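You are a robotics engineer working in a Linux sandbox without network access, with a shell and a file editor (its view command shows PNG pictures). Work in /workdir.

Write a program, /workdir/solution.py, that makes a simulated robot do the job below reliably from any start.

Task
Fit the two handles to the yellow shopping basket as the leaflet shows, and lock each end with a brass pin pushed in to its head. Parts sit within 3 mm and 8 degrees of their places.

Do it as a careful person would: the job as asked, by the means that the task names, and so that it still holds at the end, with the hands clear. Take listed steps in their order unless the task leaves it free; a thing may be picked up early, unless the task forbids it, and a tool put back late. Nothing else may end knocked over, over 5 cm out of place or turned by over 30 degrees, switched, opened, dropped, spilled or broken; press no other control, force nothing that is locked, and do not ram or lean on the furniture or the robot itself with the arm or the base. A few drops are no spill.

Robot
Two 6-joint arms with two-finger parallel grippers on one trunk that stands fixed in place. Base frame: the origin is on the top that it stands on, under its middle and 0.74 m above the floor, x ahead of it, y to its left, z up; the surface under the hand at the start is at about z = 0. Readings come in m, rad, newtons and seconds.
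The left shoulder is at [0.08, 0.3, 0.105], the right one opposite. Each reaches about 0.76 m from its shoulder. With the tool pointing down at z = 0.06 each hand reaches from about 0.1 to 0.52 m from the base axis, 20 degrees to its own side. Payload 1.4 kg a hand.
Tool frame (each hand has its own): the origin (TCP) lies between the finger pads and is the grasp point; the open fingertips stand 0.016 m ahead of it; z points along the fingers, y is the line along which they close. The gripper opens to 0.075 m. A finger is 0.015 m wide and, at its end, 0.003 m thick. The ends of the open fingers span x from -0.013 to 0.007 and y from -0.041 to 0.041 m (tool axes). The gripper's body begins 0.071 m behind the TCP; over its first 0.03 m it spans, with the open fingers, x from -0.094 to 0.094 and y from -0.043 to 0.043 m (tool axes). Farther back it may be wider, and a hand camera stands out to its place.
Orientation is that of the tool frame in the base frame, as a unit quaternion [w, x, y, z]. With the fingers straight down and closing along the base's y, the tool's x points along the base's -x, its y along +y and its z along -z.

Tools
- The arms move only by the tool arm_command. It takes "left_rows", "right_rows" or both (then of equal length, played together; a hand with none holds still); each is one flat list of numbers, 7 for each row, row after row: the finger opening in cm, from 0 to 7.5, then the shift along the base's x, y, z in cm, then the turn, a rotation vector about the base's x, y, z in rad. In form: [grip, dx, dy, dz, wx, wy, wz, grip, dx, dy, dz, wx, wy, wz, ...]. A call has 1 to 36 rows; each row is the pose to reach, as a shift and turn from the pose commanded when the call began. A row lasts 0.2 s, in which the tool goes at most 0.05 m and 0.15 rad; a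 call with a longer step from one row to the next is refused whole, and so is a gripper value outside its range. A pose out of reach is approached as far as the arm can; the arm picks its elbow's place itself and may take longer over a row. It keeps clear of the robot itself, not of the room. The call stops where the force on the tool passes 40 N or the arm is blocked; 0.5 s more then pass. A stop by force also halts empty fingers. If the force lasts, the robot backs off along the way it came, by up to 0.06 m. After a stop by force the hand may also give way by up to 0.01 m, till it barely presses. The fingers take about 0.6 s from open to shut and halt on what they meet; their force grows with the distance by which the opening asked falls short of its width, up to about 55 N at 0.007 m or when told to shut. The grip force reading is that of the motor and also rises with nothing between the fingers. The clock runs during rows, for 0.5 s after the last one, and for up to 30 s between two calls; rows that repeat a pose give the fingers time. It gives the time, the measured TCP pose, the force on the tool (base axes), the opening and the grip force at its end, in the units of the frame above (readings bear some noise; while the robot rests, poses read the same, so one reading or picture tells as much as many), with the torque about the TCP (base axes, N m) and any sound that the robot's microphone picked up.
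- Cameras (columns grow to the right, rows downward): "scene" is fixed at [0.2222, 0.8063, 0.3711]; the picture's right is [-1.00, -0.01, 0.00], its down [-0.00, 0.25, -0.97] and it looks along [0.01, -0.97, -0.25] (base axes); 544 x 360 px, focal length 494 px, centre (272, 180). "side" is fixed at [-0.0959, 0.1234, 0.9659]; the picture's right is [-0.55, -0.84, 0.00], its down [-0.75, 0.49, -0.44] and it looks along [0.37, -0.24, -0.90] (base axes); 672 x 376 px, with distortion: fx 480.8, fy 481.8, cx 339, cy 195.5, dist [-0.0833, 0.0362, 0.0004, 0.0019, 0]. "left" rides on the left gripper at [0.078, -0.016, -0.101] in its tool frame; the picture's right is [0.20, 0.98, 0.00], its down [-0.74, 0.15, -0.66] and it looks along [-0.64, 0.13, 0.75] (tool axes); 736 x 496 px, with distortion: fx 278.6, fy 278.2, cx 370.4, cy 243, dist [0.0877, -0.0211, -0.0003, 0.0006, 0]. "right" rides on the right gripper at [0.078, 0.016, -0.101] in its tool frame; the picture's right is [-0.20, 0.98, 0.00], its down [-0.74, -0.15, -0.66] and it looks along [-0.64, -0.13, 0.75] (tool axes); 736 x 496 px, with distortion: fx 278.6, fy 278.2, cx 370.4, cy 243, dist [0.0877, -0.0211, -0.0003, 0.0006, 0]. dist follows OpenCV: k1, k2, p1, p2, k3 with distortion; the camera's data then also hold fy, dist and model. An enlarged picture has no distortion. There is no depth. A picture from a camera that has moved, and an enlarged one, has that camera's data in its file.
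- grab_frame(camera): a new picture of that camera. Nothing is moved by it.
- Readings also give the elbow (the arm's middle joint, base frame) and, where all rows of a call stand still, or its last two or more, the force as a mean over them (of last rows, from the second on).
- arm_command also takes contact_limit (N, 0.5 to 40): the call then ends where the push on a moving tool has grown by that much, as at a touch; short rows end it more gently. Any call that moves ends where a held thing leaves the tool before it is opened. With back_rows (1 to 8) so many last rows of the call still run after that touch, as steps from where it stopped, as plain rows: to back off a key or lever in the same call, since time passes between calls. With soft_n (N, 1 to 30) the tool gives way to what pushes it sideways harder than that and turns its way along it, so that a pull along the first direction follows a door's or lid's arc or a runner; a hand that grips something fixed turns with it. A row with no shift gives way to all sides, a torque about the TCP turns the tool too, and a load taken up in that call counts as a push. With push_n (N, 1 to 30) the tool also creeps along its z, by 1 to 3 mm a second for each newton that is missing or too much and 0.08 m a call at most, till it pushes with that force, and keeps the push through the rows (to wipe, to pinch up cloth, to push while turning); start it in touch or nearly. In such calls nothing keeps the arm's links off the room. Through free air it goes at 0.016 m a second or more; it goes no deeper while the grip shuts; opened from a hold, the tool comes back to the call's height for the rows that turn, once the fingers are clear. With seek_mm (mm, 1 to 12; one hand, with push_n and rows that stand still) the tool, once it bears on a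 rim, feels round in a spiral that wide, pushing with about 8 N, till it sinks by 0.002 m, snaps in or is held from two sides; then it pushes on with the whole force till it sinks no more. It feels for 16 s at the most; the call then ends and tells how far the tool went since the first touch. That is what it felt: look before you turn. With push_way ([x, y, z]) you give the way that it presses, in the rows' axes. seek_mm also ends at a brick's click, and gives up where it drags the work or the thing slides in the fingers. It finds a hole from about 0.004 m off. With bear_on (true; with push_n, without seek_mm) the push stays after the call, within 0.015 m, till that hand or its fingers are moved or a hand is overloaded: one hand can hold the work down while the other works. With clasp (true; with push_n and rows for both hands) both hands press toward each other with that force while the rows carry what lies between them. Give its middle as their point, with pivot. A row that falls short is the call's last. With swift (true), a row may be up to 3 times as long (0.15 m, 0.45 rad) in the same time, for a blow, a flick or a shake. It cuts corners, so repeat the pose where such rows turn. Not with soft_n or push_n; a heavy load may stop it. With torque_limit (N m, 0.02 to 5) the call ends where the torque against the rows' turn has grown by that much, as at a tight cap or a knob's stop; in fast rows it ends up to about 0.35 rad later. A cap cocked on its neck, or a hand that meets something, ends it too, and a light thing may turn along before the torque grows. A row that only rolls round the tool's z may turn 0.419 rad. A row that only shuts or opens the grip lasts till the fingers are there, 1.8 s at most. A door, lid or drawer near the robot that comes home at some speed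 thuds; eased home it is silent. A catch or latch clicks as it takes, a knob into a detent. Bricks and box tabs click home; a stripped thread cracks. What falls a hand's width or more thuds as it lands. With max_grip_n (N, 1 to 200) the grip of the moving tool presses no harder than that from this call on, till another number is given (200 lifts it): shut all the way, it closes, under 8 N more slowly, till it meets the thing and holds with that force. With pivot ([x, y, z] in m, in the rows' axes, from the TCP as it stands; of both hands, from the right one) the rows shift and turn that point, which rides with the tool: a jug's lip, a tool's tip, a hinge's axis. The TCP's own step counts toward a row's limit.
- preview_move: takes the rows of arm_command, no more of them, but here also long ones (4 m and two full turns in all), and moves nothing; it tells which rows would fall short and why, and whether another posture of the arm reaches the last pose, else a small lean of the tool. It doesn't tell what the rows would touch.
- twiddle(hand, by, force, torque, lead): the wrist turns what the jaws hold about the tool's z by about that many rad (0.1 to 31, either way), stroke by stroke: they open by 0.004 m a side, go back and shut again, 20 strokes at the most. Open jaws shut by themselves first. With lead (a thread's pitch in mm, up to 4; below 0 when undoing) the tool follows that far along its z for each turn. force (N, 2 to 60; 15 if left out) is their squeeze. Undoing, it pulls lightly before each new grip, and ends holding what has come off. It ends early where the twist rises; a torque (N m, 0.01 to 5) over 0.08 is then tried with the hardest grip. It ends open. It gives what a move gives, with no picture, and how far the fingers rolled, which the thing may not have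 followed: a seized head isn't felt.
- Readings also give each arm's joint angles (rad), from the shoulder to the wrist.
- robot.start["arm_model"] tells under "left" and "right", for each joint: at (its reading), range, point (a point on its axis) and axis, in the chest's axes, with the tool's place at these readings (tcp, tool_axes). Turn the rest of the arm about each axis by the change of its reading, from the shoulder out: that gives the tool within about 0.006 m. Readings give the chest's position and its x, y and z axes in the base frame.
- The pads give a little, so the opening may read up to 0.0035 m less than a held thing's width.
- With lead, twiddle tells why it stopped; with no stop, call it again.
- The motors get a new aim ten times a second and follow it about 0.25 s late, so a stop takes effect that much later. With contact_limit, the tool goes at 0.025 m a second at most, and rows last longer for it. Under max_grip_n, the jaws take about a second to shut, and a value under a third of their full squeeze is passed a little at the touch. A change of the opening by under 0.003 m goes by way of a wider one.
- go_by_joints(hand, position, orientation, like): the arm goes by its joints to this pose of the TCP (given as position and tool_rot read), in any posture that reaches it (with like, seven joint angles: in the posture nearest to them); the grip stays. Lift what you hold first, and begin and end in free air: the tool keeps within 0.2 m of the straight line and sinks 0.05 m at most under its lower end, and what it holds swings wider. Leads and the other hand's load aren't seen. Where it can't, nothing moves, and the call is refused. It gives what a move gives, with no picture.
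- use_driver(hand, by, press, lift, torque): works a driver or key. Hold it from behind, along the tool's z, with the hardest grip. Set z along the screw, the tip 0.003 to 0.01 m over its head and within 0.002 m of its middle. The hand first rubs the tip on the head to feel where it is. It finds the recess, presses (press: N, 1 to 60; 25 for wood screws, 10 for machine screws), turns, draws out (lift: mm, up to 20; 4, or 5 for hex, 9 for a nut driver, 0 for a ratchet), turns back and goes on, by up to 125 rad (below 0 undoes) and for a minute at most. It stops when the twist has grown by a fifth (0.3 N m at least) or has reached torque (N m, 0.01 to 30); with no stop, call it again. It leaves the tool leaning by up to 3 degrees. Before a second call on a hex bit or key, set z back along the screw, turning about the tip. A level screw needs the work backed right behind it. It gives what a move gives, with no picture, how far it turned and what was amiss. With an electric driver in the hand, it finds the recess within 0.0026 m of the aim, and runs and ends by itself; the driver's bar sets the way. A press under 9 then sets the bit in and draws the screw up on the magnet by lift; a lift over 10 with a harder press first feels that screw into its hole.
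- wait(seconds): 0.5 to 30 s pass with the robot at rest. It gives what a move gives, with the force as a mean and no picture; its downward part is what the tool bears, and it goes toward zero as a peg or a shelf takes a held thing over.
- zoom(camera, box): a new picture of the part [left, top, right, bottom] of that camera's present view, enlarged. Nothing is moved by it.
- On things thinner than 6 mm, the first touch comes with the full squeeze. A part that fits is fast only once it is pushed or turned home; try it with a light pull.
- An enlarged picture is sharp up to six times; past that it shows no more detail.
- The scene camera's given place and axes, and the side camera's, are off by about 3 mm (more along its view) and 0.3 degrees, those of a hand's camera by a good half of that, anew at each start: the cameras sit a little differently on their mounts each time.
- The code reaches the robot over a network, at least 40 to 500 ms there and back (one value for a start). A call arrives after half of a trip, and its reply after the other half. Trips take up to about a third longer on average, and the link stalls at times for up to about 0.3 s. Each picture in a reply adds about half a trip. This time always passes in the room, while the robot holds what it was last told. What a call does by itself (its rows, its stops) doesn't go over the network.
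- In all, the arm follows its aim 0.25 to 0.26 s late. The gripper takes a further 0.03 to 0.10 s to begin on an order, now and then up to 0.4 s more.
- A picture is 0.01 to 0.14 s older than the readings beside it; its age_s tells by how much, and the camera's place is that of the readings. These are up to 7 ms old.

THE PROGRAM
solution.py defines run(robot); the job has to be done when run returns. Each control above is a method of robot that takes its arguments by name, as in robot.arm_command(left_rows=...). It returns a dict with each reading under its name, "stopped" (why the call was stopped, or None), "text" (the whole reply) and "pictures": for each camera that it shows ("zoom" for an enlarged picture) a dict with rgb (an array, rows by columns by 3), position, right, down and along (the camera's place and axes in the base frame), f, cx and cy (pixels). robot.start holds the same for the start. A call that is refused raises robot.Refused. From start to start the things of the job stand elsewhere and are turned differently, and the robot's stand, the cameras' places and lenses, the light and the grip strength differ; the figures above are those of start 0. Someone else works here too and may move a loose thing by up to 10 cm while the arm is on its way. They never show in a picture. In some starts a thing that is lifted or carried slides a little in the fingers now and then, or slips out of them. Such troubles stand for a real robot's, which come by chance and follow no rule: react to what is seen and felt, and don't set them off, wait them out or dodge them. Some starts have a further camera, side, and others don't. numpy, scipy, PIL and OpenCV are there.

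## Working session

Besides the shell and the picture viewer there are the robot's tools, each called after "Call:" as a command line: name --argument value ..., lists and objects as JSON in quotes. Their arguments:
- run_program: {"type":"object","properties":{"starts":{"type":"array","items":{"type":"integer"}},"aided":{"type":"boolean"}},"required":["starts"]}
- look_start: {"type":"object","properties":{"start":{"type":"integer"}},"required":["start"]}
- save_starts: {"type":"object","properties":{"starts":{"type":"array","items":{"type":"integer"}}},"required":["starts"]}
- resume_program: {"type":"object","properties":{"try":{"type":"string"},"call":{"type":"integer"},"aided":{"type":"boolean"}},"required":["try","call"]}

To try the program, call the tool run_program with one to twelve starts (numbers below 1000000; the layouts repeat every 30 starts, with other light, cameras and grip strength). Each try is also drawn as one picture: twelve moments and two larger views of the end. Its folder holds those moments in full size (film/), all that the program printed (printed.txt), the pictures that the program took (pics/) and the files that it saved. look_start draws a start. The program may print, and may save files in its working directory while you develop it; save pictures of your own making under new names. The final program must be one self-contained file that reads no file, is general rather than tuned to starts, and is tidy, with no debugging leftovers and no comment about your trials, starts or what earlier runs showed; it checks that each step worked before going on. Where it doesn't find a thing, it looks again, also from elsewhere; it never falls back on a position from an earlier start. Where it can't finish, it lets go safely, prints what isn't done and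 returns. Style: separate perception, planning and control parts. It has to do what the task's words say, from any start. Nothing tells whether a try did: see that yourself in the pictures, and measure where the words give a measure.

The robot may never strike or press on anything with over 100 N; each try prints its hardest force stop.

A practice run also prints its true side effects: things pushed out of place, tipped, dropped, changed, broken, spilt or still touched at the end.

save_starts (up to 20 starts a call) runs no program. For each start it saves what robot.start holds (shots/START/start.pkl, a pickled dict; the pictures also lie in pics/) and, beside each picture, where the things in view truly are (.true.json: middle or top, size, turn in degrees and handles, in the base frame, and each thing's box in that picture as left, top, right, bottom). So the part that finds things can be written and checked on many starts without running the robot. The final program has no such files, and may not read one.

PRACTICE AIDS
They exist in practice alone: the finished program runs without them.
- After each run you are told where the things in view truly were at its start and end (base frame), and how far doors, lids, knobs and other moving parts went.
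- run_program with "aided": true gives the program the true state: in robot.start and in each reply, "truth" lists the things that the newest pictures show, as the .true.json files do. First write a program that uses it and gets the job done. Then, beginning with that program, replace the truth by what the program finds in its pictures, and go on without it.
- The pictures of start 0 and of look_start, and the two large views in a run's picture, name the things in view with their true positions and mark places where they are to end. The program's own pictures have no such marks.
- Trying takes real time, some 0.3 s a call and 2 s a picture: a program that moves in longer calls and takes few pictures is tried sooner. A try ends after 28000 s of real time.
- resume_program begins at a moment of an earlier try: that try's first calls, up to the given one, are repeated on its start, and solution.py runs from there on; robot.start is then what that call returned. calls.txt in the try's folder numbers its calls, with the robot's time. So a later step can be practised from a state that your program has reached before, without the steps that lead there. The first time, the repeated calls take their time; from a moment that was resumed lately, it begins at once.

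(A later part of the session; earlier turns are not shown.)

```bash
cd /workdir && cat src/10_base.py src/20_models.py src/30_picture.py src/36_table.py
```

```text
"""Fits two handles to a woven basket and locks their four ends with brass pins."""

import copy
import itertools
from dataclasses import dataclass, field, replace

import cv2
import numpy as np
from scipy.spatial.transform import Rotation

# =============================================================================
# Rigid motions
# =============================================================================

MM = 0.001
EX, EY, EZ = np.eye(3)
CUBE = np.array(list(itertools.product((-1, 1), repeat=3)))


def turn(rotvec):
    return Rotation.from_rotvec(np.array(rotvec, float)).as_matrix()


def rotvec(matrix):
    return Rotation.from_matrix(matrix[..., :3, :3]).as_rotvec()


def pose(position=(0, 0, 0), rotation=np.eye(3)):
    result = np.eye(4)
    result[:3, :3], result[:3, 3] = rotation, position
    return result


def upright(x, y, yaw, z=0.0):
    return pose((x, y, z), turn(yaw * EZ))


def inverse(frame):
    return np.linalg.inv(frame)


def carry(frame, points):
    """The points, given in the frame, in the axes that the frame is given in."""
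    return np.asarray(points) @ frame[:3, :3].T + frame[:3, 3]


def nudge(step):
    """The motion of a six-vector: shift, then rotation vector."""
    return pose(step[:3], turn(step[3:]))


def six(frame):
    return np.r_[frame[:3, 3], rotvec(frame)]


def shifted(frame, shift):
    return pose(shift) @ frame


def yaw_of(frame):
    return np.arctan2(frame[1, 0], frame[0, 0])


def wrap(angle, period=2 * np.pi):
    return (angle + period / 2) % period - period / 2


def unit(vector):
    return vector / np.maximum(np.linalg.norm(vector, axis=-1, keepdims=True), 1e-12)


def length(vector):
    return np.linalg.norm(vector, axis=-1)


# =============================================================================
# The parts and the gripper
# =============================================================================

YELLOW, WHITE, GREEN, TABLE = range(4)
COLOURS = np.array([(190, 158, 14), (170, 170, 168), (18, 120, 62), (95, 128, 95)], float)

# Basket: origin under its middle, x along the long walls, sockets on the walls at +y and -y.
PITCH, STRAP = 17.5 * MM, 15 * MM
BASKET_HALF = np.array([6 * PITCH, 4 * PITCH])
BASKET_HEIGHT, WEAVE_FOOT = 110 * MM, 2 * MM
SOCKET_X, SOCKET_HALF_WIDTH = 50 * MM, 12.25 * MM
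SOCKET_BACK, SLOT_Y, SOCKET_FACE = 72 * MM, 80.5 * MM, 89.5 * MM
SOCKET_FOOT, HOLE_Z, SOCKET_TOP = 68 * MM, 88.5 * MM, 106.5 * MM
LEG_WIDTH, HANDLE_THICKNESS, ARCH_Z, HANDLE_HEIGHT = 14 * MM, 7 * MM, 62 * MM, 119 * MM
SEATED_Z, STORED_Z = 73.5 * MM, 5 * MM
HEAD_RADIUS, HEAD_HALF, SHANK_RADIUS, PIN_TIP = 5.4 * MM, 6.9 * MM, 2.45 * MM, 23.5 * MM
HOLDER_SIZE, HOLDER_OFFSET = np.array([144, 90, 24]) * MM, 25 * MM
LEAFLET_HALF, LEAFLET_SLOPE, LEAFLET_LEAN = 0.21, 0.3, 0.47


def socket_boxes():
    """Low and high corners of the four sockets."""
    for x, side in itertools.product((-SOCKET_X, SOCKET_X), (-1, 1)):
        ys = sorted((side * SOCKET_BACK, side * SOCKET_FACE))
        yield (np.array([x - SOCKET_HALF_WIDTH, ys[0], SOCKET_FOOT]), np.array([x + SOCKET_HALF_WIDTH, ys[1], SOCKET_TOP]))


def weave_cells():
    """Each crossing of straps: middle, normal, the upper strap's direction and colour, the lower one's colour."""
    stripes = [(YELLOW, YELLOW, WHITE, WHITE), (WHITE, WHITE, YELLOW, YELLOW)]
    rows = (YELLOW, GREEN, YELLOW, YELLOW, GREEN, GREEN)
    for i, j in itertools.product(range(12), range(8)):
        middle = np.array([(i - 5.5) * PITCH, (j - 3.5) * PITCH, WEAVE_FOOT + 0.5 * MM])
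        across, along = stripes[0][i % 4], stripes[1][j % 4]
        yield (middle, EZ, EY, across, along) if (i + j) % 2 else (middle, EZ, EX, along, across)
    for axis, side, outer in itertools.product((0, 1), (-1, 1), (True, False)):
        run, out, count = (EX, EY)[axis], side * (EY, EX)[axis], (12, 8)[axis]
        normal = out if outer else -out
        for i, k in itertools.product(range(count), range(6)):
            rim = k == 5
            middle = ((i - (count - 1) / 2) * PITCH * run + BASKET_HALF[1 - axis] * out
                      + ((k + 0.5) * PITCH + WEAVE_FOOT) * EZ + (1.7 if rim else 0.7) * MM * normal)
            upright_on_top = (i % 2 == 0) == (side > 0) if rim else ((i + k) % 2 == 0) == outer
            if upright_on_top:
                yield middle, normal, EZ, stripes[axis][i % 4], rows[k]
            else:
                yield middle, normal, run, rows[k], rows[k] if rim else stripes[axis][i % 4]


# Gripper, in tool axes: convex pieces of one finger, with y counted from its pad.
FINGER_PIECES = [MM * np.array(piece) for piece in (
    [(5.5, 0, 16), (-5, 0, 16), (5.5, 3, 16), (-5, 3, 16), (5.5, 0, -6), (-27, 0, -6), (5.5, 6, -6), (-27, 6, -6)],
    [(5.5, 0, -6), (-27, 0, -6), (5.5, 6, -6), (-27, 6, -6), (5.5, 0, -62), (5.5, 26, -62), (5.5, 25, -46),
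     (-52, 0, -29), (-52, 17, -29), (-52, 0, -62), (-52, 26, -62)],
    [(-52, 0, -29), (-52, 17, -29), (-52, 0, -62), (-52, 26, -62), (-94, 0, -46), (-94, 26, -46), (-94, 0, -71),
     (-94, 26, -71)])]
PALM = MM * np.array(list(itertools.product((-94, 8), (-45, 45), (-61, -92))))
CARRIAGE = MM * np.array(list(itertools.product((-94, 8), (0, 27), (-61, -72))))


def gripper_pieces(gap):
    fingers = [(piece + gap / 2 * EY) * (1, side, 1) for piece in [*FINGER_PIECES, CARRIAGE] for side in (-1, 1)]
    return [*fingers, PALM]



# =============================================================================
# Perception: pictures
# =============================================================================

class Picture:
    """One picture with its lens and the pose of its camera in base axes."""

    def __init__(self, data, balance=1.0):
        self.rgb = np.asarray(data["rgb"], np.float32) * np.float32(balance)
        self.height, self.width = self.rgb.shape[:2]
        self.focal = np.array([data["f"], data.get("fy", data["f"])], float)
        self.centre = np.array([data["cx"], data["cy"]], float) - 0.5
        self.dist = np.array(data.get("dist", np.zeros(5)), float)
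        axes = np.column_stack([data["right"], data["down"], data["along"]])
        self.camera = pose(data["position"], Rotation.from_matrix(axes).as_matrix())
        self.free = np.ones((self.height, self.width), np.float32)
        self.hiding = []

    @property
    def eye(self):
        return self.camera[:3, 3]

    def project(self, points):
        """The pixels of points given in the camera's axes."""
        depth = points[..., 2]
        x, y = (points[..., i] / np.maximum(depth, 1e-3) for i in (0, 1))
        k1, k2, p1, p2, k3 = self.dist
        r2 = x * x + y * y
        gain = 1 + r2 * (k1 + r2 * (k2 + r2 * k3))
        bent = np.stack([x * gain + 2 * p1 * x * y + p2 * (r2 + 2 * x * x),
                         y * gain + p1 * (r2 + 2 * y * y) + 2 * p2 * x * y], -1)
        bent[(r2 > 3.0) | (depth < 0.01)] = -50.0
        return bent * self.focal + self.centre

    def pixels(self, points):
        """The pixels of points given in base axes."""
        return self.project((np.asarray(points) - self.eye) @ self.camera[:3, :3])

    def on_level(self, pixels, height):
        """Where the rays of the pixels (N, 2) meet a level plane; far away if they don't."""
        lens = np.array([[self.focal[0], 0, self.centre[0]], [0, self.focal[1], self.centre[1]], [0, 0, 1]])
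        flat = cv2.undistortPoints(np.array(pixels, float).reshape(-1, 1, 2), lens, self.dist)[:, 0]
        rays = np.c_[flat, np.ones(len(flat))] @ self.camera[:3, :3].T
        return self.eye + rays * (height - self.eye[2]) / np.minimum(rays[:, 2:], -1e-3)

    def shows(self, pixels):
        """Which pixels lie in the picture and are not covered."""
        return sample(self.free, pixels, cv2.BORDER_CONSTANT) > 0.99

    def sees(self, points):
        """Which points show in the picture and lie behind none of its boxes."""
        seen = self.shows(self.pixels(points))
        for box in self.hiding:
            seen[seen] = ~box.hides(self.eye, points[seen])
        return seen

    def colours(self, points):
        return sample(self.rgb, self.pixels(points))

    def among(self, boxes):
        """The same picture, in which the boxes hide what lies behind them."""
        rest = copy.copy(self)
        rest.hiding = boxes
        return rest

    def without(self, boxes, margin=0.01):
        """The same picture with the boxes covered."""
        rest = copy.copy(self)
        rest.cover([box.corners() for box in boxes], margin)
        return rest

    def cover(self, pieces, margin):
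        """Marks the pixels of convex pieces (corners in base axes) as covered, with a margin in radians."""
        covered = np.zeros(self.free.shape, np.uint8)
        blend = np.linspace(0, 1, 7)[:, None, None, None]
        for piece in pieces:
            points = carry(inverse(self.camera), (blend * piece[:, None] + (1 - blend) * piece).reshape(-1, 3))
            points = points[(length(points[:, :2]) < 1.7 * points[:, 2]) & (points[:, 2] > 0.01)]
            if len(points) > 2:
                cv2.fillConvexPoly(covered, cv2.convexHull(np.round(self.project(points)).astype(np.int32)), 1)
        self.free = self.free * (cv2.distanceTransform(1 - covered, cv2.DIST_L2, 3) > margin * self.focal[0])


def sample(image, pixels, border=cv2.BORDER_REPLICATE):
    """The image's values at pixels of any array shape."""
    flat = np.asarray(pixels, np.float32).reshape(-1, 2)
    grid = np.zeros((len(flat) // 1024 + 1, 1024, 2), np.float32)
    grid.reshape(-1, 2)[:len(flat)] = flat
    values = cv2.remap(image, grid, None, cv2.INTER_LINEAR, borderMode=border)
    return values.reshape(-1, *image.shape[2:])[:len(flat)].reshape(*np.shape(pixels)[:-1], *image.shape[2:])


def white_balance(rgb):
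    """Gains that make the gripper's body, at the foot of a hand's picture, neutral grey."""
    height, width = rgb.shape[:2]
    grey = np.asarray(rgb[int(0.82 * height):int(0.94 * height), int(0.42 * width):int(0.55 * width)], float).mean((0, 1))
    return np.clip(grey[1] / grey, 0.8, 1.25)


def tint(rgb):
    """Redness and blueness; shade hardly changes them."""
    logs = np.log(np.asarray(rgb, np.float32) + 14)
    return logs[..., [0, 2]] - logs[..., 1:2]


def ramp(values, none, full):
    return np.clip((values - none) / (full - none), 0, 1)


def handle_colour(rgb):
    red, blue = np.moveaxis(tint(rgb), -1, 0)
    return ramp(red + 0.12 * blue, 0.15, 0.23) * ramp(red, 0.56, 0.48) * ramp(blue + red, -0.42, -0.3)


def brass_colour(rgb):
    red, blue = np.moveaxis(tint(rgb), -1, 0)
    return ramp(blue + 1.2 * np.abs(red - 0.02), -0.2, -0.36) * ramp(red, -0.12, -0.04)


def deep_brass_colour(rgb):
    red, blue = np.moveaxis(tint(rgb), -1, 0)
    return ramp(blue, -0.48, -0.56) * ramp(np.abs(red - 0.15), 0.22, 0.17)


def wood_colour(rgb):
    red, blue = np.moveaxis(tint(rgb), -1, 0)
    return ramp(red, 0.02, 0.1) * ramp(red, 0.48, 0.4) * ramp(np.abs(blue + 0.36), 0.22, 0.15)


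def table_colour(rgb):
    red, blue = np.moveaxis(tint(rgb), -1, 0)
    return ramp(np.hypot(red + 0.21, blue + 0.19), 0.17, 0.11)


# =============================================================================
# Perception: fitting a model's edges to pictures
# =============================================================================

@dataclass
class Matches:
    """Model points, each with the line in the picture on which it was found."""
    picture: Picture
    points: np.ndarray
    pixels: np.ndarray
    normals: np.ndarray
    tolerance: float = 1.0
    tried: int = 0

    def misses(self, frame):
        """Distances from the lines, in units of the tolerance."""
        return np.sum((self.picture.pixels(carry(frame, self.points)) - self.pixels) * self.normals, -1) / self.tolerance


@dataclass
class Fit:
    """A pose in base axes, how well its six parts are known, and how well the model agreed."""
    frame: np.ndarray
    information: np.ndarray = field(default_factory=lambda: np.zeros((6, 6)))
    likeness: float = 0.0
    edges: int = 0


def edge_normals(picture, frame, points, tangents, outward):
    """Pixels of edge points, the edges' normals in the picture, and pixels per metre across them."""
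    pixels, along, across = (picture.pixels(carry(frame, points + 1e-4 * step)) for step in (0, tangents, outward))
    normals = unit(along - pixels)[:, ::-1] * (1, -1)
    scale = np.sum((across - pixels) * normals, -1) / 1e-4
    return pixels, normals * np.sign(scale)[:, None], np.abs(scale)


def profiles(picture, pixels, normals, reach, stride=1.0):
    """Colours along each normal, out to so many strides, smoothed along the edge."""
    steps = stride * np.arange(-reach, reach + 1)[None, :, None]
    line = pixels[:, None] + steps * normals[:, None]
    sideways = stride * (normals[:, ::-1] * (1, -1))[:, None]
    return sum(sample(picture.rgb, line + shift * sideways) for shift in (-1, 0, 1)) / 3


def sides(values, width):
    """Means of the values just before and just after each place of a profile."""
    total = np.cumsum(np.concatenate([0 * values[:, :1], values], 1), 1)
    count = values.shape[1]
    before = total[:, width:count - width] - total[:, :count - 2 * width]
    after = total[:, 2 * width + 1:] - total[:, width + 1:count - width + 1]
    return before / width, after / width


def halfway(colours, index, span=2):
    """Where between samples the colour has gone half the way from one side to the other."""
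    window = np.take_along_axis(colours, (index[:, None] + np.arange(-span, span + 1))[..., None], 1)
    change = window[:, -1] - window[:, 0]
    share = np.einsum("nkc,nc->nk", window - window[:, :1], change) / np.maximum(np.sum(change ** 2, -1), 1)[:, None]
    return index + span - (np.clip(share, 0, 1).sum(1) - 0.5)


def solve_pose(frame, matches, guess, spread):
    """The pose that puts the model points on their lines; it leans on the guess by the six spreads."""
    prior = np.diag(1 / np.square(spread)) if np.ndim(spread) == 1 else np.linalg.inv(spread)
    for _ in range(4):
        misses = np.concatenate([m.misses(frame) for m in matches])
        slopes = np.column_stack([np.concatenate([m.misses(frame @ nudge(1e-5 * step)) for m in matches]) - misses
                                  for step in np.eye(6)]) / 1e-5
        weights = 1 / (1 + misses ** 2) ** 2
        information = slopes.T @ (slopes * weights[:, None]) + prior
        frame = frame @ nudge(-np.linalg.solve(information, slopes.T @ (weights * misses) + prior @ six(inverse(guess) @ frame)))
    return frame, information


def match_outline(model, picture, frame, reach):
    """Looks, within the reach (m) of each point of the model's outline, for where its colour ends."""
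    points, tangents, outward = model.outline(carry(inverse(frame), picture.eye))
    pixels, normals, _ = edge_normals(picture, frame, points, tangents, outward)
    use = picture.sees(carry(frame, points))
    points, pixels, normals = points[use], pixels[use], normals[use]
    if not use.any():
        return Matches(picture, points, pixels, normals)
    scale = picture.focal[0] / np.median(length(carry(frame, points) - picture.eye))
    stride = max(1.0, reach * scale / 12, 0.2 * MM * scale)
    far = int(np.ceil(max(reach * scale / stride, 2)))
    colours = profiles(picture, pixels, normals, far + 3, stride)
    inside, outside = sides(model.colour(colours), 3)
    before, after = sides(np.log(colours[:, 1:-1] + 14), 2)
    sharp = np.minimum(length(after - before), 0.6)
    score = (inside - 0.8 * outside) * (0.2 + sharp) * (1 - 0.3 * (np.arange(-far, far + 1) / far) ** 2)
    places = pixels + normals * stride * (halfway(colours, score.argmax(1) + 3) - far - 3)[:, None]
    found = (score.max(1) > 0.12) & picture.shows(places)
    return Matches(picture, points[found], places[found], normals[found],
                   max(0.6, 0.25 * MM * scale, 0.4 * reach * scale), int(use.sum()))


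def fit_outline(model, pictures, guess, spread, reaches, start=None):
    """Fits a model of one colour to pictures, with ever shorter reach."""
    frame = guess if start is None else start
    for reach in reaches:
        found = [match_outline(model, picture, frame, reach) for picture in pictures]
        if sum(len(m.points) for m in found) < 8:
            return Fit(guess)
        frame, information = solve_pose(frame, found, guess, spread)
    edges = sum(int(np.sum(np.abs(m.misses(frame)) < 1.5)) for m in found)
    return Fit(frame, information, edges / sum(m.tried for m in found), edges)


# =============================================================================
# Perception: what stands on the table
# =============================================================================

CELL = 4 * MM
ON_TABLE = np.array([0.02, 0.02, 0.003, 0.01, 0.01, 0.2])


def table_grid(step, height=0.0):
    xs, ys = np.meshgrid(np.arange(-0.02, 0.66, step), np.arange(-0.76, 0.64, step), indexing="ij")
    return np.stack([xs, ys, np.full(xs.shape, height)], -1)


def in_work_area(points):
    x, y = points[..., 0], points[..., 1]
    return (x > 0.02) & (x < 0.56) & (np.hypot(x - 0.06, np.abs(y) - 0.22) < 0.5) & (np.abs(y) < 0.55)


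def votes(pictures, points, colour):
    """For each point: how many pictures show it, and how many of them in that colour."""
    seen, agreeing = np.zeros((2, *points.shape[:-1]), np.float32)
    for picture in pictures:
        shown = picture.sees(points)
        seen += shown
        agreeing[shown] += colour(picture.colours(points[shown]))
    return seen, agreeing


def best_matches(evidence, pattern, reach, yaws, count):
    """The places, and their scores up to 1, where a map of the table agrees best with a pattern that may be turned."""
    steps = CELL * np.arange(-int(reach / CELL), int(reach / CELL) + 1)
    around = np.stack([*np.meshgrid(steps, steps, indexing="ij"), np.zeros((len(steps), len(steps)))], -1)
    scores = []
    for yaw in yaws:
        weights = pattern(*np.moveaxis(around @ turn(yaw * EZ), -1, 0)[:2]).astype(np.float32)
        weights /= np.where(weights > 0, 2 * (weights > 0).sum(), 2 * (weights < 0).sum())
        scores.append(cv2.filter2D(evidence.astype(np.float32), -1, weights, borderType=cv2.BORDER_CONSTANT))
    cells = table_grid(CELL)
    best, choice = np.max(scores, 0) * in_work_area(cells), np.argmax(scores, 0)
    for _ in range(count):
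        index = np.unravel_index(best.argmax(), best.shape)
        yield upright(*cells[index][:2], yaws[choice[index]]), best[index]
        best = best * (length(cells - cells[index]) > reach)


def holder_pattern(x, y):
    beyond = np.maximum(np.abs(x) - HOLDER_SIZE[0] / 2, np.abs(y) - HOLDER_SIZE[1] / 2)
    return 1.0 * ((beyond < 0) & (beyond > -0.02)) - ((beyond > 0) & (beyond < 0.02))


def leaflet_pattern(x, y):
    inside = (x > 0) & (np.abs(y) < LEAFLET_HALF)
    return 1.0 * (inside & (x < 0.024)) - (~inside & (np.abs(x) < 0.024) & (np.abs(y) < LEAFLET_HALF + 0.04))


def find_holders(pictures):
    seen, wood = votes(pictures, table_grid(CELL, HOLDER_SIZE[2]), wood_colour)
    evidence = (2 * wood - seen) / (seen + 0.3)
    return [fit_holder(pictures, frame).frame
            for frame, score in best_matches(evidence, holder_pattern, 0.11, np.radians(np.arange(-90, 90, 4)), 2) if score > 0.3]


def fit_holder(pictures, guess):
    fit = fit_outline(HOLDER, pictures, guess, ON_TABLE, MM * np.array([10, 6, 4, 2.5]))
    return replace(fit, frame=upright(*fit.frame[:2, 3], yaw_of(fit.frame)))


def stored(holder):
    """The two places in a holder where its handle may stand."""
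    return [holder @ pose((0, side * HOLDER_OFFSET, STORED_Z)) for side in (-1, 1)]


def find_handle(pictures, holder):
    """The handle that stands in the holder, or None."""
    angles = np.linspace(0, np.pi, 25)
    arch = np.c_[SOCKET_X * np.cos(angles), 0 * angles, ARCH_Z + SOCKET_X * np.sin(angles)]
    counts = [np.sum(votes(pictures, carry(place, arch), handle_colour), 1) for place in stored(holder)]
    shares = [agreeing / (seen + 10) for seen, agreeing in counts]
    return stored(holder)[int(np.argmax(shares))] if max(shares) > 0.2 else None


class Ground:
    """What the pictures tell of each cell of the table top: bare, taken by something, or neither."""

    def __init__(self, pictures, hiding):
        self.pictures, self.cells = pictures, table_grid(CELL, 6 * MM)
        seen, table = votes([picture.among(hiding) for picture in pictures], self.cells, table_colour)
        self.bare = (table > 0.5) & (table > 0.5 * seen)
        self.taken = (seen > 0) & ~self.bare

    def leaflet(self):
        evidence = (1.0 * self.taken - self.bare) * (np.abs(self.cells[..., 1]) < 0.42)
        return next(best_matches(evidence, leaflet_pattern, 0.26, np.radians(np.arange(-24, 25, 2)), 1))[0]

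    def right_end(self):
        """How far the table is seen to reach to the right."""
        rows = (self.cells[:, 0, 0] > 0.15) & (self.cells[:, 0, 0] < 0.5)
        return self.cells[0, np.argmax(self.bare[rows].mean(0) > 0.5), 1]

    def clutter(self, known):
        """Boxes around whatever stands on the table apart from the known boxes."""
        taken = self.taken & (self.cells[..., 0] > 0.03) & (self.cells[..., 0] < 0.6)
        for box in known:
            taken[taken] = box.distance(self.cells[taken]) > 0.012
        taken = cv2.morphologyEx(taken.astype(np.uint8), cv2.MORPH_OPEN, np.ones((2, 2), np.uint8), borderValue=0)
        count, labels = cv2.connectedComponents(taken)
        patches = [self.cells[labels == label] for label in range(1, count)]
        return [self._box_on(patch) for patch in patches if len(patch) > 5]

    def _box_on(self, patch):
        """A box on the cells, as high as no picture shows the table through it."""
        levels = np.arange(0.024, 0.3, 0.004)
        columns = patch[::len(patch) // 150 + 1, None] * (1, 1, 0) + levels[:, None] * EZ
        empty = votes(self.pictures, columns, table_colour)[1] > 0.5
        empty[:, -1] = True
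        (x, y), size, degrees = cv2.minAreaRect(patch[:, :2].astype(np.float32))
        height = np.percentile(levels[empty.argmax(1)], 95)
        return Box(upright(x, y, np.radians(degrees), height / 2), np.r_[np.add(size, 3 * CELL), height] / 2)


def brass_spots(picture):
    """Places on the table that show a whole patch of brass colour of about a pin's size."""
    brass = ((deep_brass_colour(picture.rgb) > 0.5) & (picture.free > 0)).astype(np.uint8)
    _, _, stats, middles = cv2.connectedComponentsWithStats(cv2.morphologyEx(brass, cv2.MORPH_CLOSE, np.ones((5, 5))))
    places = picture.on_level(middles, HEAD_RADIUS)
    areas = stats[:, cv2.CC_STAT_AREA] * ((places - picture.eye) @ picture.camera[:3, 2] / picture.focal[0]) ** 2
    places = places[(areas > 25 * MM ** 2) & (areas < 700 * MM ** 2) & in_work_area(places)]
    ring = np.array([(np.cos(angle), np.sin(angle), 0) for angle in np.arange(0, 6.28, 0.2)])
    return [place for place in places if picture.sees(place + 0.014 * ring).all()
            and table_colour(picture.colours(place + 0.024 * ring)).mean() > 0.3]


def fit_pin(picture, place):
    """The best fit of a lying pin to the brass patch that an enlarged picture shows nearest to the place."""
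    brass = ((deep_brass_colour(cv2.GaussianBlur(picture.rgb, (0, 0), 1.5)) > 0.5) & (picture.free > 0)).astype(np.uint8)
    scale = picture.focal[0] / length(place - picture.eye)
    count, labels, stats, middles = cv2.connectedComponentsWithStats(cv2.dilate(brass, np.ones((int(3 * MM * scale) | 1,) * 2)))
    misses = np.where(stats[:, cv2.CC_STAT_AREA] > (8 * MM * scale) ** 2, length(middles - picture.pixels(place)), np.inf)[1:]
    if count < 2 or misses.min() > 0.025 * scale:
        return Fit(np.eye(4))
    patch = picture.on_level(np.argwhere((labels == misses.argmin() + 1) & (brass > 0))[:, ::-1], HEAD_RADIUS)
    middle = patch.mean(0)
    along = np.linalg.svd(patch - middle, full_matrices=False)[2][0]
    guesses = [upright(*middle[:2], np.arctan2(along[1], along[0]) + yaw, HEAD_RADIUS) @ pose(-3 * MM * EX)
               for yaw in (0, np.pi, 0.5, -0.5, np.pi + 0.5, np.pi - 0.5)]
    spread = np.array([0.01, 0.01, 0.002, 0.001, 0.01, 0.5])
    fits = [fit_outline(PIN, [picture], guess, spread, MM * np.array([6, 4, 3, 2, 1, 0.6])) for guess in guesses]
    return max(fits, key=lambda fit: fit.edges)


def is_pin(fit):
    return fit.likeness > 0.55 and fit.edges >= 45


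def lying(pin):
    return upright(*pin[:2, 3], yaw_of(pin), HEAD_RADIUS)
```

```bash
cd /workdir && cat src/58_scene.py src/52_paths.py src/56_views.py; cat devrun.py exp.py simplan.py; cat tmp/sp0.txt | tail -20; ps aux | grep python | head
```

```text
# =============================================================================
# Planning: the scene
# =============================================================================

def seat(basket, side):
    """Where a handle stands in the sockets on one side of the basket."""
    return basket @ pose((0, side * SLOT_Y, SEATED_Z))


def hole(basket, side, end):
    """The frame of a pin that is home in a socket."""
    return basket @ upright(end * SOCKET_X, side * (SOCKET_FACE + HEAD_HALF), -side * np.pi / 2, HOLE_Z)


LEG_ENDS = np.array([-SOCKET_X * EX, SOCKET_X * EX])
SOCKETS = list(itertools.product((-1, 1), (-1, 1)))
# Before the first look: the most room that the things on the table may take.
UNSEEN = [box_between(np.eye(4), (0.07, -0.5, 0), (0.6, 0.5, 0.125)), wall_box(-0.47),
          box_between(pose((0.39, 0, 0), turn(LEAFLET_LEAN * EY)), (0, -0.8, 0), (0.2, 0.8, LEAFLET_SLOPE))]


def besides(things, one):
    return [thing for thing in things if thing is not one]


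@dataclass
class Scene:
    """Where things are. Handles and pins are the loose ones; fitted and pinned name the sides and sockets that hold one."""
    basket: np.ndarray = None
    handles: list = field(default_factory=list)
    pins: list = field(default_factory=list)
    holders: list = field(default_factory=list)
    others: list = field(default_factory=lambda: copy.deepcopy(UNSEEN))
    fitted: list = field(default_factory=list)
    pinned: list = field(default_factory=list)
    pictures: list = field(default_factory=list)

    def drift(self, motion):
        """Follows a change in what is known of the arms, which shifts all that they have seen."""
        for frame in (*self.handles, *self.pins, *self.holders, *(box.frame for box in self.others),
                      *(picture.camera for picture in self.pictures)):
            frame[:] = motion @ frame

    def without(self, thing):
        return replace(self, basket=None if thing is self.basket else self.basket,
                       handles=besides(self.handles, thing), pins=besides(self.pins, thing))

    def on_basket(self):
        boxes = [box for side in self.fitted for box in handle_boxes(seat(self.basket, side))]
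        return boxes + [box for socket in self.pinned for box in pin_boxes(hole(self.basket, *socket))]

    def on_basket_except(self, points):
        """What is on the basket, but for the one handle or pin that those points belong to."""
        groups = [handle_boxes(seat(self.basket, side)) for side in self.fitted]
        groups += [pin_boxes(hole(self.basket, *socket)) for socket in self.pinned]
        return [box for group in groups for box in group if np.min([part.distance(points) for part in group], 0).mean() > 4 * MM]

    def basket_parts(self):
        return [] if self.basket is None else basket_boxes(self.basket) + self.on_basket()

    def obstacles(self):
        boxes = [*self.others, *map(holder_box, self.holders), *self.basket_parts()]
        boxes += [box for handle in self.handles for box in handle_boxes(handle)]
        return boxes + [box for pin in self.pins for box in pin_boxes(pin)]

    def distance(self, points):
        """How far the points are from the nearest thing."""
        return np.min([box.distance(points) for box in [*self.obstacles(), *ROBOT_BOXES, basket_hull(self.basket)]], 0)


def take_stock(scene):
    """Fills in the holders, the handles and everything else from the scene's pictures."""
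    scene.holders = find_holders(scene.pictures)
    handles = [find_handle(scene.pictures, holder) for holder in scene.holders]
    scene.handles = [handle for handle in handles if handle is not None]
    standing = [*map(holder_box, scene.holders), *(box for handle in scene.handles for box in handle_boxes(handle))]
    ground = Ground(scene.pictures, standing)
    leaflet, wall = ground.leaflet(), wall_box(ground.right_end())
    known = [basket_hull(scene.basket), *standing, *ROBOT_BOXES, wall, *(box for pin in scene.pins for box in pin_boxes(pin)),
             box_between(leaflet, (0, -LEAFLET_HALF - 0.02, 0), (0.3, LEAFLET_HALF + 0.02, 0.02))]
    scene.others = [wall, *leaflet_boxes(leaflet), *ground.clutter(known)]
    scene.pictures = []

# =============================================================================
# Planning: room to move
# =============================================================================

PLENTY, GUIDED = 22 * MM, 7 * MM
JOINT_LEVERS = np.array([0.35, 0.35, 0.3, 0.22, 0.16, 0.11])


@dataclass
class Box:
    """An obstacle. Slack is credited to the distance from one that the hand's camera has in sight."""
    frame: np.ndarray
    half: np.ndarray
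    slack: float = 0.0

    def bounds(self):
        return self.frame[:3, 3], np.abs(self.frame[:3, :3]) @ self.half

    def distance(self, points):
        beyond = np.abs((points - self.frame[:3, 3]) @ self.frame[:3, :3]) - self.half
        return length(np.maximum(beyond, 0)) + np.minimum(beyond.max(-1), 0) + self.slack

    def corners(self):
        return carry(self.frame, CUBE * self.half)

    def hides(self, eye, points):
        """Which of the points lie behind the box for an eye at that place."""
        start = (eye - self.frame[:3, 3]) @ self.frame[:3, :3]
        sight = (points - self.frame[:3, 3]) @ self.frame[:3, :3] - start + 1e-9
        first, second = (-self.half - start) / sight, (self.half - start) / sight
        enter, leave = np.minimum(first, second).max(-1), np.maximum(first, second).min(-1)
        return (enter < leave) & (leave > 0) & (enter < 1)


def box_between(frame, low, high):
    low, high = np.array(low, float), np.array(high, float)
    return Box(frame @ pose((low + high) / 2), np.abs(high - low) / 2)


def box_along(start, end, half_width):
    start, end = np.array(start, float), np.array(end, float)
    along = unit(end - start)
    across = unit(np.cross(along, EX if abs(along[0]) < 0.9 else EY))
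    return Box(pose((start + end) / 2, np.c_[along, across, np.cross(along, across)]),
               np.array([length(end - start) / 2, half_width, half_width]))


def basket_boxes(frame):
    x, y = BASKET_HALF + 2.5 * MM
    walls = [((-x, side * y, 0), (x, side * (y - 5 * MM), BASKET_HEIGHT)) for side in (-1, 1)]
    walls += [((side * x, -y, 0), (side * (x - 5 * MM), y, BASKET_HEIGHT)) for side in (-1, 1)]
    return [box_between(frame, *ends) for ends in [*walls, *socket_boxes()]]


def basket_hull(frame):
    return box_between(frame, (*-BASKET_HALF - 2 * MM, 0), (*BASKET_HALF + 2 * MM, BASKET_HEIGHT))


def basket_mouth(frame):
    """The space from which a thing would fall into the basket."""
    return box_between(frame, (*-BASKET_HALF + 0.015, 0), (*BASKET_HALF - 0.015, 1))


def holder_box(frame):
    return box_between(frame, HOLDER_SIZE * (-0.5, -0.5, 0), HOLDER_SIZE * (0.5, 0.5, 1))


def wall_box(y):
    return box_between(np.eye(4), (-0.3, y - 0.3, 0), (0.9, y, 0.8))


def leaflet_boxes(frame):
    """The leaning board and the stand behind it; the frame is at the middle of its foot, x pointing behind it."""
    board = frame @ pose(rotation=turn(LEAFLET_LEAN * EY))
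    return [box_between(board, (0, -LEAFLET_HALF, 0), (0.1, LEAFLET_HALF, LEAFLET_SLOPE)),
            box_between(frame, (0.1, -LEAFLET_HALF, 0), (0.2, LEAFLET_HALF, 0.18))]


def handle_boxes(frame):
    angles = np.linspace(0, np.pi, 7)
    line = np.r_[[SOCKET_X * EX], np.c_[SOCKET_X * np.cos(angles), 0 * angles, ARCH_Z + SOCKET_X * np.sin(angles)], [-SOCKET_X * EX]]
    return [Box(frame @ pose((a + b) / 2, np.c_[unit(b - a), EY, np.cross(unit(b - a), EY)]),
                np.array([length(b - a) / 2 + MM, HANDLE_THICKNESS / 2, LEG_WIDTH / 2 + MM])) for a, b in zip(line, line[1:])]


def pin_boxes(frame):
    return [box_between(frame, (-HEAD_HALF, -HEAD_RADIUS, -HEAD_RADIUS), (PIN_TIP, HEAD_RADIUS, HEAD_RADIUS))]


def robot_boxes():
    """The post and the arms' feet."""
    feet = [box_between(pose(arm_base(side)), (-0.045, -0.047, 0), (0.057, 0.047, 0.148)) for side in (-1, 1)]
    skirts = [Box(pose(arm_base(side), turn(np.pi / 4 * EX)), np.array([0.045, 0.085, 0.085])) for side in (-1, 1)]
    post = [box_between(upright(0, 0, yaw), (-0.048, -0.028, 0), (0.048, 0.028, 0.09)) for yaw in np.radians([0, 60, 120])]
    plates = [Box(pose(arm_base(side)), np.array([0.037, 0.101, 0.006])) for side in (-1, 1)]
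    return [*feet, *skirts, *plates, *post, box_along((0, 0, 0.05), (-0.17, 0, 0.55), 0.027)]


ROBOT_BOXES = robot_boxes()


def arm_boxes(side, joints, gap):
    """A resting arm as an obstacle for the other one."""
    frames = link_frames(side, joints)
    shoulder, elbow, wrist, hand = (frames[index][:3, 3] for index in (1, 2, 3, 4))
    wide = max(0.045, gap / 2 + 0.027)
    tool = frames[-1]
    return [box_along(shoulder, elbow, 0.04), box_along(carry(frames[2], (0, 0, 0.05)), wrist, 0.038),
            box_between(frames[3], (-0.035, -0.036, -0.105), (0.1, 0.036, 0.035)),
            box_along(hand, carry(tool, (-0.044, 0, -0.08)), 0.032),
            box_between(tool, (-0.095, -wide, -0.12), (0.008, wide, -0.03)),
            box_between(tool, (-0.052, -gap / 2 - 0.017, -0.03), (0.006, gap / 2 + 0.017, 0.016)),
            box_along(carry(tool, (0, 0, -0.11)), carry(tool, (0.105, -0.02 * side, -0.11)), 0.018)]


def clearance(balls, obstacles, room):
    """Lowers each entry of room to the distance of that set of balls (N, M, 4) from the obstacles."""
    if not balls.size:
        return room
    centres, radii = balls[..., :3], balls[..., 3]
    low, high = (centres - radii[..., None]).min(1), (centres + radii[..., None]).max(1)
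    for obstacle in obstacles:
        middle, span = obstacle.bounds()
        rows = np.flatnonzero((np.maximum(low - middle, middle - high) - span).max(1) < room)
        if len(rows):
            near = (np.abs(centres[rows] - middle) - span).max(-1) - radii[rows] < room[rows, None]
            index, columns = np.nonzero(near)
            rows = rows[index]
            np.minimum.at(room, rows, obstacle.distance(centres[rows, columns]) - radii[rows, columns])
    return room


@dataclass
class Space:
    """What one arm has to keep clear of, with its opening, the balls of what it carries and where that may not go."""
    side: float
    obstacles: list
    gap: float
    load: np.ndarray = field(default_factory=lambda: np.zeros((0, 4)))
    offsets: np.ndarray = field(default_factory=lambda: np.zeros(6))
    barred: list = field(default_factory=list)

    def joints(self, tools):
        return joints_for(self.side, tools)

    def room(self, joints, enough=0.03, near_tips=0.0):
        """The distance to the nearest obstacle for each set of joint angles, up to enough.

        Fingertips and what they hold are guided by sight, so near_tips is credited to them.
        """
        shape = np.shape(joints)[:-1]
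        joints = np.reshape(joints, (-1, 6))
        result = np.full(len(joints), -1.0)
        valid = np.flatnonzero(joint_room(joints - self.offsets) > 0)
        for chunk in np.array_split(valid, len(valid) // 300 + 1) if len(valid) else ():
            result[chunk] = self._room(joints[chunk], enough, near_tips)
        return result.reshape(shape)

    def _room(self, joints, enough, near_tips):
        """The wrist also keeps ahead of the arm's upright axis, past which the arm would swing round."""
        frames = link_frames(self.side, joints)
        hand = hand_balls(self.side, self.gap)
        guided = np.r_[np.clip(1.3 - length(hand[:, [0, 2]]) / 0.06, 0, 1), np.ones(len(self.load))]
        balls = placed(frames[-1], np.r_[hand, self.load])
        room = np.minimum(enough, (balls[..., 2] - balls[..., 3] + 0.03 * guided * (near_tips > 0)).min(1))
        room = np.minimum(room, np.sum((frames[4] - frames[0])[:, :3, 3] * frames[0][:, :3, 0], -1) - 0.02)
        balls[..., 3] -= near_tips * guided
        upper, fore, wrist = (placed(frames[index], balls) for index, balls in LINK_BALLS.items())
        links = np.concatenate([upper[:, 2:], fore, wrist], 1)
        room = clearance(balls, self.obstacles, room)
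        room = clearance(links, self.obstacles, np.minimum(room, (links[..., 2] - links[..., 3]).min(1)))
        room = clearance(balls[:, len(hand):], ROBOT_BOXES + self.barred, room)
        return np.minimum(room, self._body_room(joints - self.offsets, hand, enough))

    def _body_room(self, readings, hand, enough):
        """The robot guards its own body by the joints' readings, so that no room is needed for their errors."""
        frames = link_frames(self.side, readings)
        upper, fore, wrist = (placed(frames[index], balls) for index, balls in LINK_BALLS.items())
        hand = placed(frames[-1], np.r_[hand[hand[:, 3] == 0][::2], hand[hand[:, 3] > 0] - (0, 0, 0, 3 * MM)])
        link = np.concatenate([upper, fore[:, :4]], 1)
        apart = length(hand[:, :, None, :3] - link[:, None, :, :3]) - hand[:, :, None, 3] - link[:, None, :, 3]
        room = np.minimum(enough, apart.min((1, 2)) - 2 * MM)
        return clearance(np.concatenate([hand, wrist, fore], 1), ROBOT_BOXES, room) + 3 * MM

    def load_room(self, balls):
        return clearance(balls, self.obstacles + ROBOT_BOXES, np.full(len(balls), PLENTY)).min()

    def least_room(self, ways, room=None):
        """For each way, a row of tool poses with guided fingertips, the least room on it; no more than the room given."""
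        joints = self.joints(ways)
        room = np.minimum(PLENTY if room is None else room, 0.14 * joint_room(joints - self.offsets).min(1) + 2 * MM)
        for column in joints.swapaxes(0, 1):
            open_ways = room > 0
            room[open_ways] = np.minimum(room[open_ways], self.room(column[open_ways], PLENTY, GUIDED))
        return room

    def path(self, start, goal, margin, rng):
        """Corners of a free way through joint space, or None. Near a cramped end the margin shrinks."""
        ends = np.array([start, goal])
        end_rooms = self.room(ends, margin) - 1.5 * MM

        def free(joints):
            away = np.abs((joints[:, None] - ends) * JOINT_LEVERS).sum(-1)
            return (self.room(joints, margin) >= np.minimum(margin, (end_rooms + 0.05 * away).min(1))).all()

        def passable(first, second):
            way = np.linspace(first, second, int(np.abs((second - first) * JOINT_LEVERS).sum() / 0.012) + 2)
            return free(way[2::5]) and free(way)

        if passable(start, goal):
            return [start, goal]
        trees = [[(start, None)], [(goal, None)]]
        for attempt in range(600):
            grown, other = trees[attempt % 2], trees[1 - attempt % 2]
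            near = start + np.clip(rng.uniform(-0.3, 1.3), 0, 1) * (goal - start)
            aim = near + rng.uniform(0.2, 1) * (rng.normal(size=6) * (0.3, 0.35, 0.35, 0.4, 0.4, 0.5) - (0, 0.2, 0.35, 0.1, 0, 0))
            aim = np.clip(aim, JOINT_LOW + 0.1, JOINT_HIGH - 0.1)
            if free(aim[None]) and link_to(grown, aim, passable) and link_to(other, aim, passable):
                return shortened(branch(trees[0])[::-1] + branch(trees[1])[1:], passable)
        return None


def link_to(tree, aim, passable):
    for index in np.argsort([length((node - aim) * JOINT_LEVERS) for node, _ in tree])[:2]:
        if passable(tree[index][0], aim):
            tree.append((aim, index))
            return True
    return False


def branch(tree):
    """The nodes from the newest one back to the root."""
    index, nodes = len(tree) - 1, []
    while index is not None:
        node, index = tree[index]
        nodes.append(node)
    return nodes


def shortened(corners, passable):
    for index in range(len(corners) - 2, 0, -1):
        before, corner, after = corners[index - 1:index + 2]
        closer = (before + after) / 4 + corner / 2
        if passable(before, after):
            del corners[index]
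        elif passable(before, closer) and passable(closer, after):
            corners[index] = closer
    return corners


def between(start, end, count):
    """Poses on the straight line from one pose to another, both included."""
    spin = rotvec(end @ inverse(start))
    return np.array([pose(start[:3, 3] + share * (end[:3, 3] - start[:3, 3]), turn(share * spin) @ start[:3, :3])
                     for share in np.linspace(0, 1, count + 1)])


# =============================================================================
# Planning: where to look from
# =============================================================================

def survey_postures(side, mount, rng):
    """Postures from which the hand's camera looks down at the table."""
    joints = rng.uniform((-1.7, -1.0, 0.9, 0.0, -0.9, -1.9), (0.7, 0.5, 2.4, 1.42, 0.9, 1.9), (30000, 6)) * (side, 1, 1, 1, 1, 1)
    tools = tool_frame(side, joints)
    cameras = tools @ mount
    ahead = cameras[:, :3, :3] @ unit(np.array([0, -0.35, 1]))
    aim = cameras[:, :3, 3] + ahead * (cameras[:, 2, 3:] - 0.05) / np.maximum(-ahead[:, 2:], 1e-3)
    joints = joints[in_work_area(aim) & (tools[:, 2, 3] > 0.15) & (cameras[:, 2, 3] > 0.17)][:2500]
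    return joints[Space(side, [], OPEN).room(joints) > 0.025]


def aimed_postures(side, mount, eyes, target, rng):
    """Postures with the camera at one of the eyes and the target somewhere in its picture, above the fingers."""
    along = unit(target - eyes)
    right = unit(np.cross(along, rng.normal(size=eyes.shape)))
    aside = Rotation.from_rotvec(rng.uniform((-0.5, -0.5, 0), (-0.1, 0.5, 0), eyes.shape)).as_matrix()
    cameras = np.tile(np.eye(4), (len(eyes), 1, 1))
    cameras[:, :3, :3], cameras[:, :3, 3] = np.stack([right, np.cross(along, right), along], -1) @ aside, eyes
    joints = joints_for(side, cameras @ inverse(mount))
    return joints[joint_room(joints) > 0.12]


class Viewpoints:
    """Postures of one arm, from which to choose a place for its camera."""

    def __init__(self, side, mount, lens, joints):
        self.joints, self.cameras, self.lens = joints, tool_frame(side, joints) @ mount, lens
        self.eyes = self.cameras[:, :3, 3]

    def sees(self, points, hiding):
        """For each posture and point: whether it shows in the picture, clear of the fingers and the boxes."""
        parts = []
        for cameras in np.array_split(self.cameras, len(self.cameras) * len(points) // 200000 + 1):
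            eyes = cameras[:, None, :3, 3]
            seen = self.lens.shows(self.lens.project((points - eyes) @ cameras[:, :3, :3]))
            rows, columns = np.nonzero(seen)
            for box in hiding:
                seen[rows, columns] &= ~box.hides(eyes[rows, 0], points[columns])
            parts.append(seen)
        return np.concatenate(parts)

    def sees_basket(self, basket, hiding):
        """For each posture, the share of the basket that shows."""
        return self.sees(carry(basket_hull(basket).frame, 0.7 * CUBE * basket_hull(basket).half), hiding).mean(1)

    def apart_from(self, boxes, points):
        """For each posture, the share of the points that have none of the boxes before or behind them."""
        eyes = self.eyes[:, None]
        far = eyes + unit(points - eyes)
        return 1 - np.any([box.hides(eyes, far) for box in boxes] + [np.zeros(far.shape[:2])], 0).mean(1)

    def travel(self, joints):
        return length((self.joints - joints) * JOINT_LEVERS)

    def ranked(self, scores, space, start, margin=0.022):
        """Indices of the free postures that score above zero, best first; near ones are preferred."""
        order = np.argsort(-scores / (1 + 0.5 * self.travel(start)))[:400]
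        order = order[scores[order] > 0]
        return order[space.room(self.joints[order], margin) >= margin]


def around(rng, frame, low, high, count=6000):
    return carry(frame, rng.uniform(low, high, (count, 3)))


def handle_eyes(handle, rng):
    """Places that face a handle's flat side from somewhat above."""
    yaw, rise, distance = rng.uniform((-0.85, 0.1, 0.16), (0.85, 0.95, 0.34), (8000, 3)).T
    yaw += np.pi * rng.integers(2, size=len(yaw))
    offsets = distance[:, None] * np.c_[np.sin(yaw) * np.cos(rise), np.cos(yaw) * np.cos(rise), np.sin(rise)]
    return carry(handle, offsets + ARCH_Z * EZ)


def bare_behind(eyes, points, scene, boxes):
    """For each eye (N, 1, 3), the share of its points behind which only the table top shows."""
    sight = unit(points - eyes)
    ground = eyes + sight * eyes[..., 2:] / np.maximum(-sight[..., 2:], 0.05)
    on_table = (ground[..., 0] > 0) & (ground[..., 0] < 0.6) & (ground[..., 1] < 0.5)
    hidden = [box.hides(eyes, ground) for box in [*scene.obstacles(), basket_hull(scene.basket), *ROBOT_BOXES, *boxes]]
    return (on_table & ~np.any(hidden, 0)).mean(1)

import pickle
np.set_printoptions(precision=4,suppress=True,linewidth=160)
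class Tap:
    """development wrapper: records every call"""
    def __init__(s,robot): s.r=robot; s.start=robot.start; s.Refused=robot.Refused; s.log=[]; s.last={k:v for k,v in robot.start.items() if k not in('pictures','text','arm_model')}; s.truth=robot.start.get('truth'); s.n=0; s.note=''; s.extra=None
    def __getattr__(s,name):
        if name.startswith('__'): raise AttributeError(name)
        def call(**kw):
            s.n+=1
            r=getattr(s.r,name)(**kw)
            if 'left_position' in r: s.last={k:v for k,v in r.items() if k not in('pictures','text','truth')}
            if r.get('truth'): s.truth=r['truth']
            odd={k:r[k] for k in r if not k.startswith(('left_','right_','chest','left joints','right joints','head pan')) and k not in('time','stopped','text','pictures','truth')}
            if name not in('grab_frame','zoom','preview_move') and (r.get('stopped') or odd): trace('   [call',name,r.get('stopped'),odd,']')
            s.log.append(dict(n=s.n,name=name,kw=kw,read=s.last,truth=r.get('truth'),text=r['text'],note=s.note,extra=s.extra() if s.extra else None))
            return r
        return call
    def save(s): pickle.dump(s.log,open('dump.pkl','wb'))
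def things(t,name): return [x for x in t or [] if x['name']==name]
def tframe(x,z=0): return upright(x['centre'][0],x['centre'][1],wrap(np.radians(x['yaw']+90),np.pi),z)
def pinframe(x): return upright(*x['centre'][:2],np.radians(x['yaw']+90),.0055)@pose((-.0083,0,0))
def mmdeg(T): return (six(T)*[1e3,1e3,1e3,57.3,57.3,57.3]).round(1)
TAP=[]
def trace(*a):
    f=lambda x:(mmdeg(x) if x.shape==(4,4) else x.round(4)) if isinstance(x,np.ndarray) else (round(float(x),4) if isinstance(x,(float,np.floating)) else x)
    with open('trace.txt','a') as o: print(('%d %.0fs'%(TAP[0].n,TAP[0].last['time'])) if TAP else '',*map(f,a),file=o)
def truths(name):
    """true places of the things of that name in the true basket's frame, mm"""
    t=TAP[0].truth; b=things(t,'shopping basket')
    if not b: return None
    F=inverse(tframe(b[0]))
    return [(tuple((carry(F,x['centre'])*1e3).round().astype(int).tolist()),x.get('tilt')) for x in things(t,name) if x['centre'][2]>.05]
def plain(scene):
    return dict(basket=scene.basket,handles=scene.handles,pins=scene.pins,holders=scene.holders,others=[(b.frame,b.half) for b in scene.others],fitted=scene.fitted,pinned=scene.pinned)
KEPT=[]
def keep(S): 
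    KEPT.append(copy.deepcopy(dict(n=TAP[0].n,scene=plain(S.scene),state=S.calibration.state,cov=S.calibration.covariance))); pickle.dump(KEPT,open('scenes.pkl','wb'))
import threading,os,time as _time,sys,traceback
LIMIT=600
def run(robot):
    robot=Tap(robot); TAP[:]=[robot]; t0=_time.time(); me=threading.get_ident()
    def bark():
        print('WATCHDOG'); print(''.join(traceback.format_stack(sys._current_frames()[me])[-5:])); sys.stdout.flush()
        try: robot.save()
        finally: os._exit(3)
    dog=threading.Timer(LIMIT,bark); dog.daemon=True; dog.start()
    try: go(robot)
    finally: dog.cancel(); robot.save(); print('real %.0f s'%(_time.time()-t0),'cpu %.0f'%_time.process_time(),'calls',robot.n,'sim',robot.last['time'])
def watch(robot,S):
    robot.extra=lambda:{a.name:(a.tool,a.mount) for a in S.arms.values()}|{'basket':S.scene.basket,'held':{a.name:a.held.frame for a in S.arms.values() if a.held},
        'scene':copy.deepcopy(plain(S.scene)),'cal':S.calibration.state.copy(),'balls':{a.name:a.held.balls for a in S.arms.values() if a.held}}
LIMIT=3000
MOST_TROUBLES=3
def go(robot):
    J=Job(robot); watch(robot,J.station)
    J.work(); J.report()
from scenes import *
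def gname(g):
    for i,F in enumerate(LOCKING_GRIPS):
        if g in F: return 'f%d.%d'%(i,F.index(g))
    return 'p%.0f'%(g.penalty*1e3)
def options(P):
    sc=P.scene
    if len(sc.fitted)<2:
        yield 'H',P.next_handle(); yield 'B',P.make_room(); return
    todo=[(f,e) for f in sc.fitted for e in(-1,1) if (f,e) not in sc.pinned]
    todo=[t for t in todo if t[0]==todo[0][0]]
    yield 'P',best_of([P.lock(t) for t in todo])
    for t in todo: yield 's',P.stage(t)
    yield 'B',P.make_room(todo[0])
def simulate(P):
    o=[]
    for _ in range(20):
        sc=P.scene
        if len(sc.fitted)==2 and (len(sc.pinned)==4 or not sc.pins): break
        c=next(((k,p,l) for l,Q in(('',P),('!',P.lenient())) for k,p in options(Q) if p),None)
        if c is None: o.append('FAIL'); break
        k,p,l=c; t=l+k+'LR'[p.side<0]
        if k=='H': o.append(t+'(%s,%.0f)'%(gname(p.grip),p.room*1e3)); P=P.without(p.thing).given(fitted=sc.fitted+[face_of(sc.basket,p.goal)])
        if k=='P':
            so=socket_of(sc.basket,p.goal); o.append(t+'(%s,%.0f)'%(gname(p.grip),p.room*1e3)); P=P.without(p.thing).given(pinned=sc.pinned+[so])
            if not P.push(so): o[-1]+='nopush'
        if k=='s': o.append(t+'(%s)'%gname(p.grip)); P=P.given(pins=besides(sc.pins,p.thing)+[p.goal])
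        if k=='B': o.append(t+str((mmdeg(p.goal)-mmdeg(sc.basket))[[0,1,5]].round().astype(int).tolist())); P=P.given(basket=p.goal)
    return o
if __name__=='__main__':
    for s in eval(sys.argv[1]):
        t0=time.time(); print(s,*simulate(planner(truthscene(s))),'%.0fs'%(time.time()-t0),flush=True)
0 HR(p3,22) HR(p2,22) PR(f0.4,20) PL(f3.5,14) sR(p3) PR(f1.0,20) sR(p3) PR(f1.0,20) 11s
2 HL(p1,22) HL(p2,22) PL(f0.0,20) PL(f0.0,16) PL(f0.2,20) PR(f4.0,13) 7s
4 HL(p2,17) HR(p2,21) PL(f4.0,13) sL(p7) PL(f1.3,20) PL(f2.0,13) sL(p7) PR(f4.0,11) 9s
6 HL(p2,22) HR(p2,22) PL(f1.4,10) PL(f1.3,7) PR(f3.8,9) sL(p7) PR(f1.0,13) 9s
8 HL(p2,19) HR(p4,22) sR(p0) PL(f1.0,20) sR(p0) PL(f1.0,18) BL[15, -15, 0] sL(p7) PL(f0.0,20) sL(p7) PR(f3.0,15) 45s
10 HL(p2,22) HR(p2,22) PR(f0.3,20) PL(f0.2,15) PR(f0.3,10) BL[15, 0, -6] PL(f3.0,11) 15s
12 HL(p6,22) HR(p2,22) PR(f0.0,20) PL(f3.0,9) sR(p2) PR(f1.1,20) 8s
14 HL(p1,22) HR(p1,22) sR(p0) PR(f2.0,13) BR[0, 0, -6] PL(f4.0,11) PL(f0.2,20) sR(p7) PR(f1.3,20) 19s
16 HR(p3,17) HR(p3,21) PR(f0.1,20) PL(f3.0,15) PR(f4.0,11) PR(f3.1,9) 8s
18 HL(p2,22) HR(p2,22) PR(f2.0,13) PL(f0.3,10) BR[0, 0, 6] sL(p3) PR(f1.8,20) FAIL 63s
20 HL(p2,22) HR(p2,22) PR(f2.0,13) PL(f1.6,9) PL(f2.7,13) sL(p2) PR(f3.0,15) 12s
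22 HL(p2,22) HR(p2,22) PR(f1.6,20) PR(f1.1,20) PR(f2.4,9) BR[-15, 0, 12] sL(p7) PL(f2.0,13) 17s
24 HL(p2,22) HR(p4,20) PR(f0.0,20) PR(f1.0,20) PL(f1.1,14) BR[15, 0, 12] PL(f0.2,9) 17s
26 HL(p1,22) HR(p2,22) PL(f1.0,19) BL[15, 0, -6] PL(f2.1,13) PR(f0.0,20) sR(p7) PR(f1.0,20) 17s
28 HR(p2,22) HR(p6,20) PR(f1.0,20) PR(f0.0,16) PR(f4.8,13) sR(p4) PR(f0.0,13) 9s
agent     7341  0.0  0.0   4320  2644 ?        S    05:57   0:00 grep python
```

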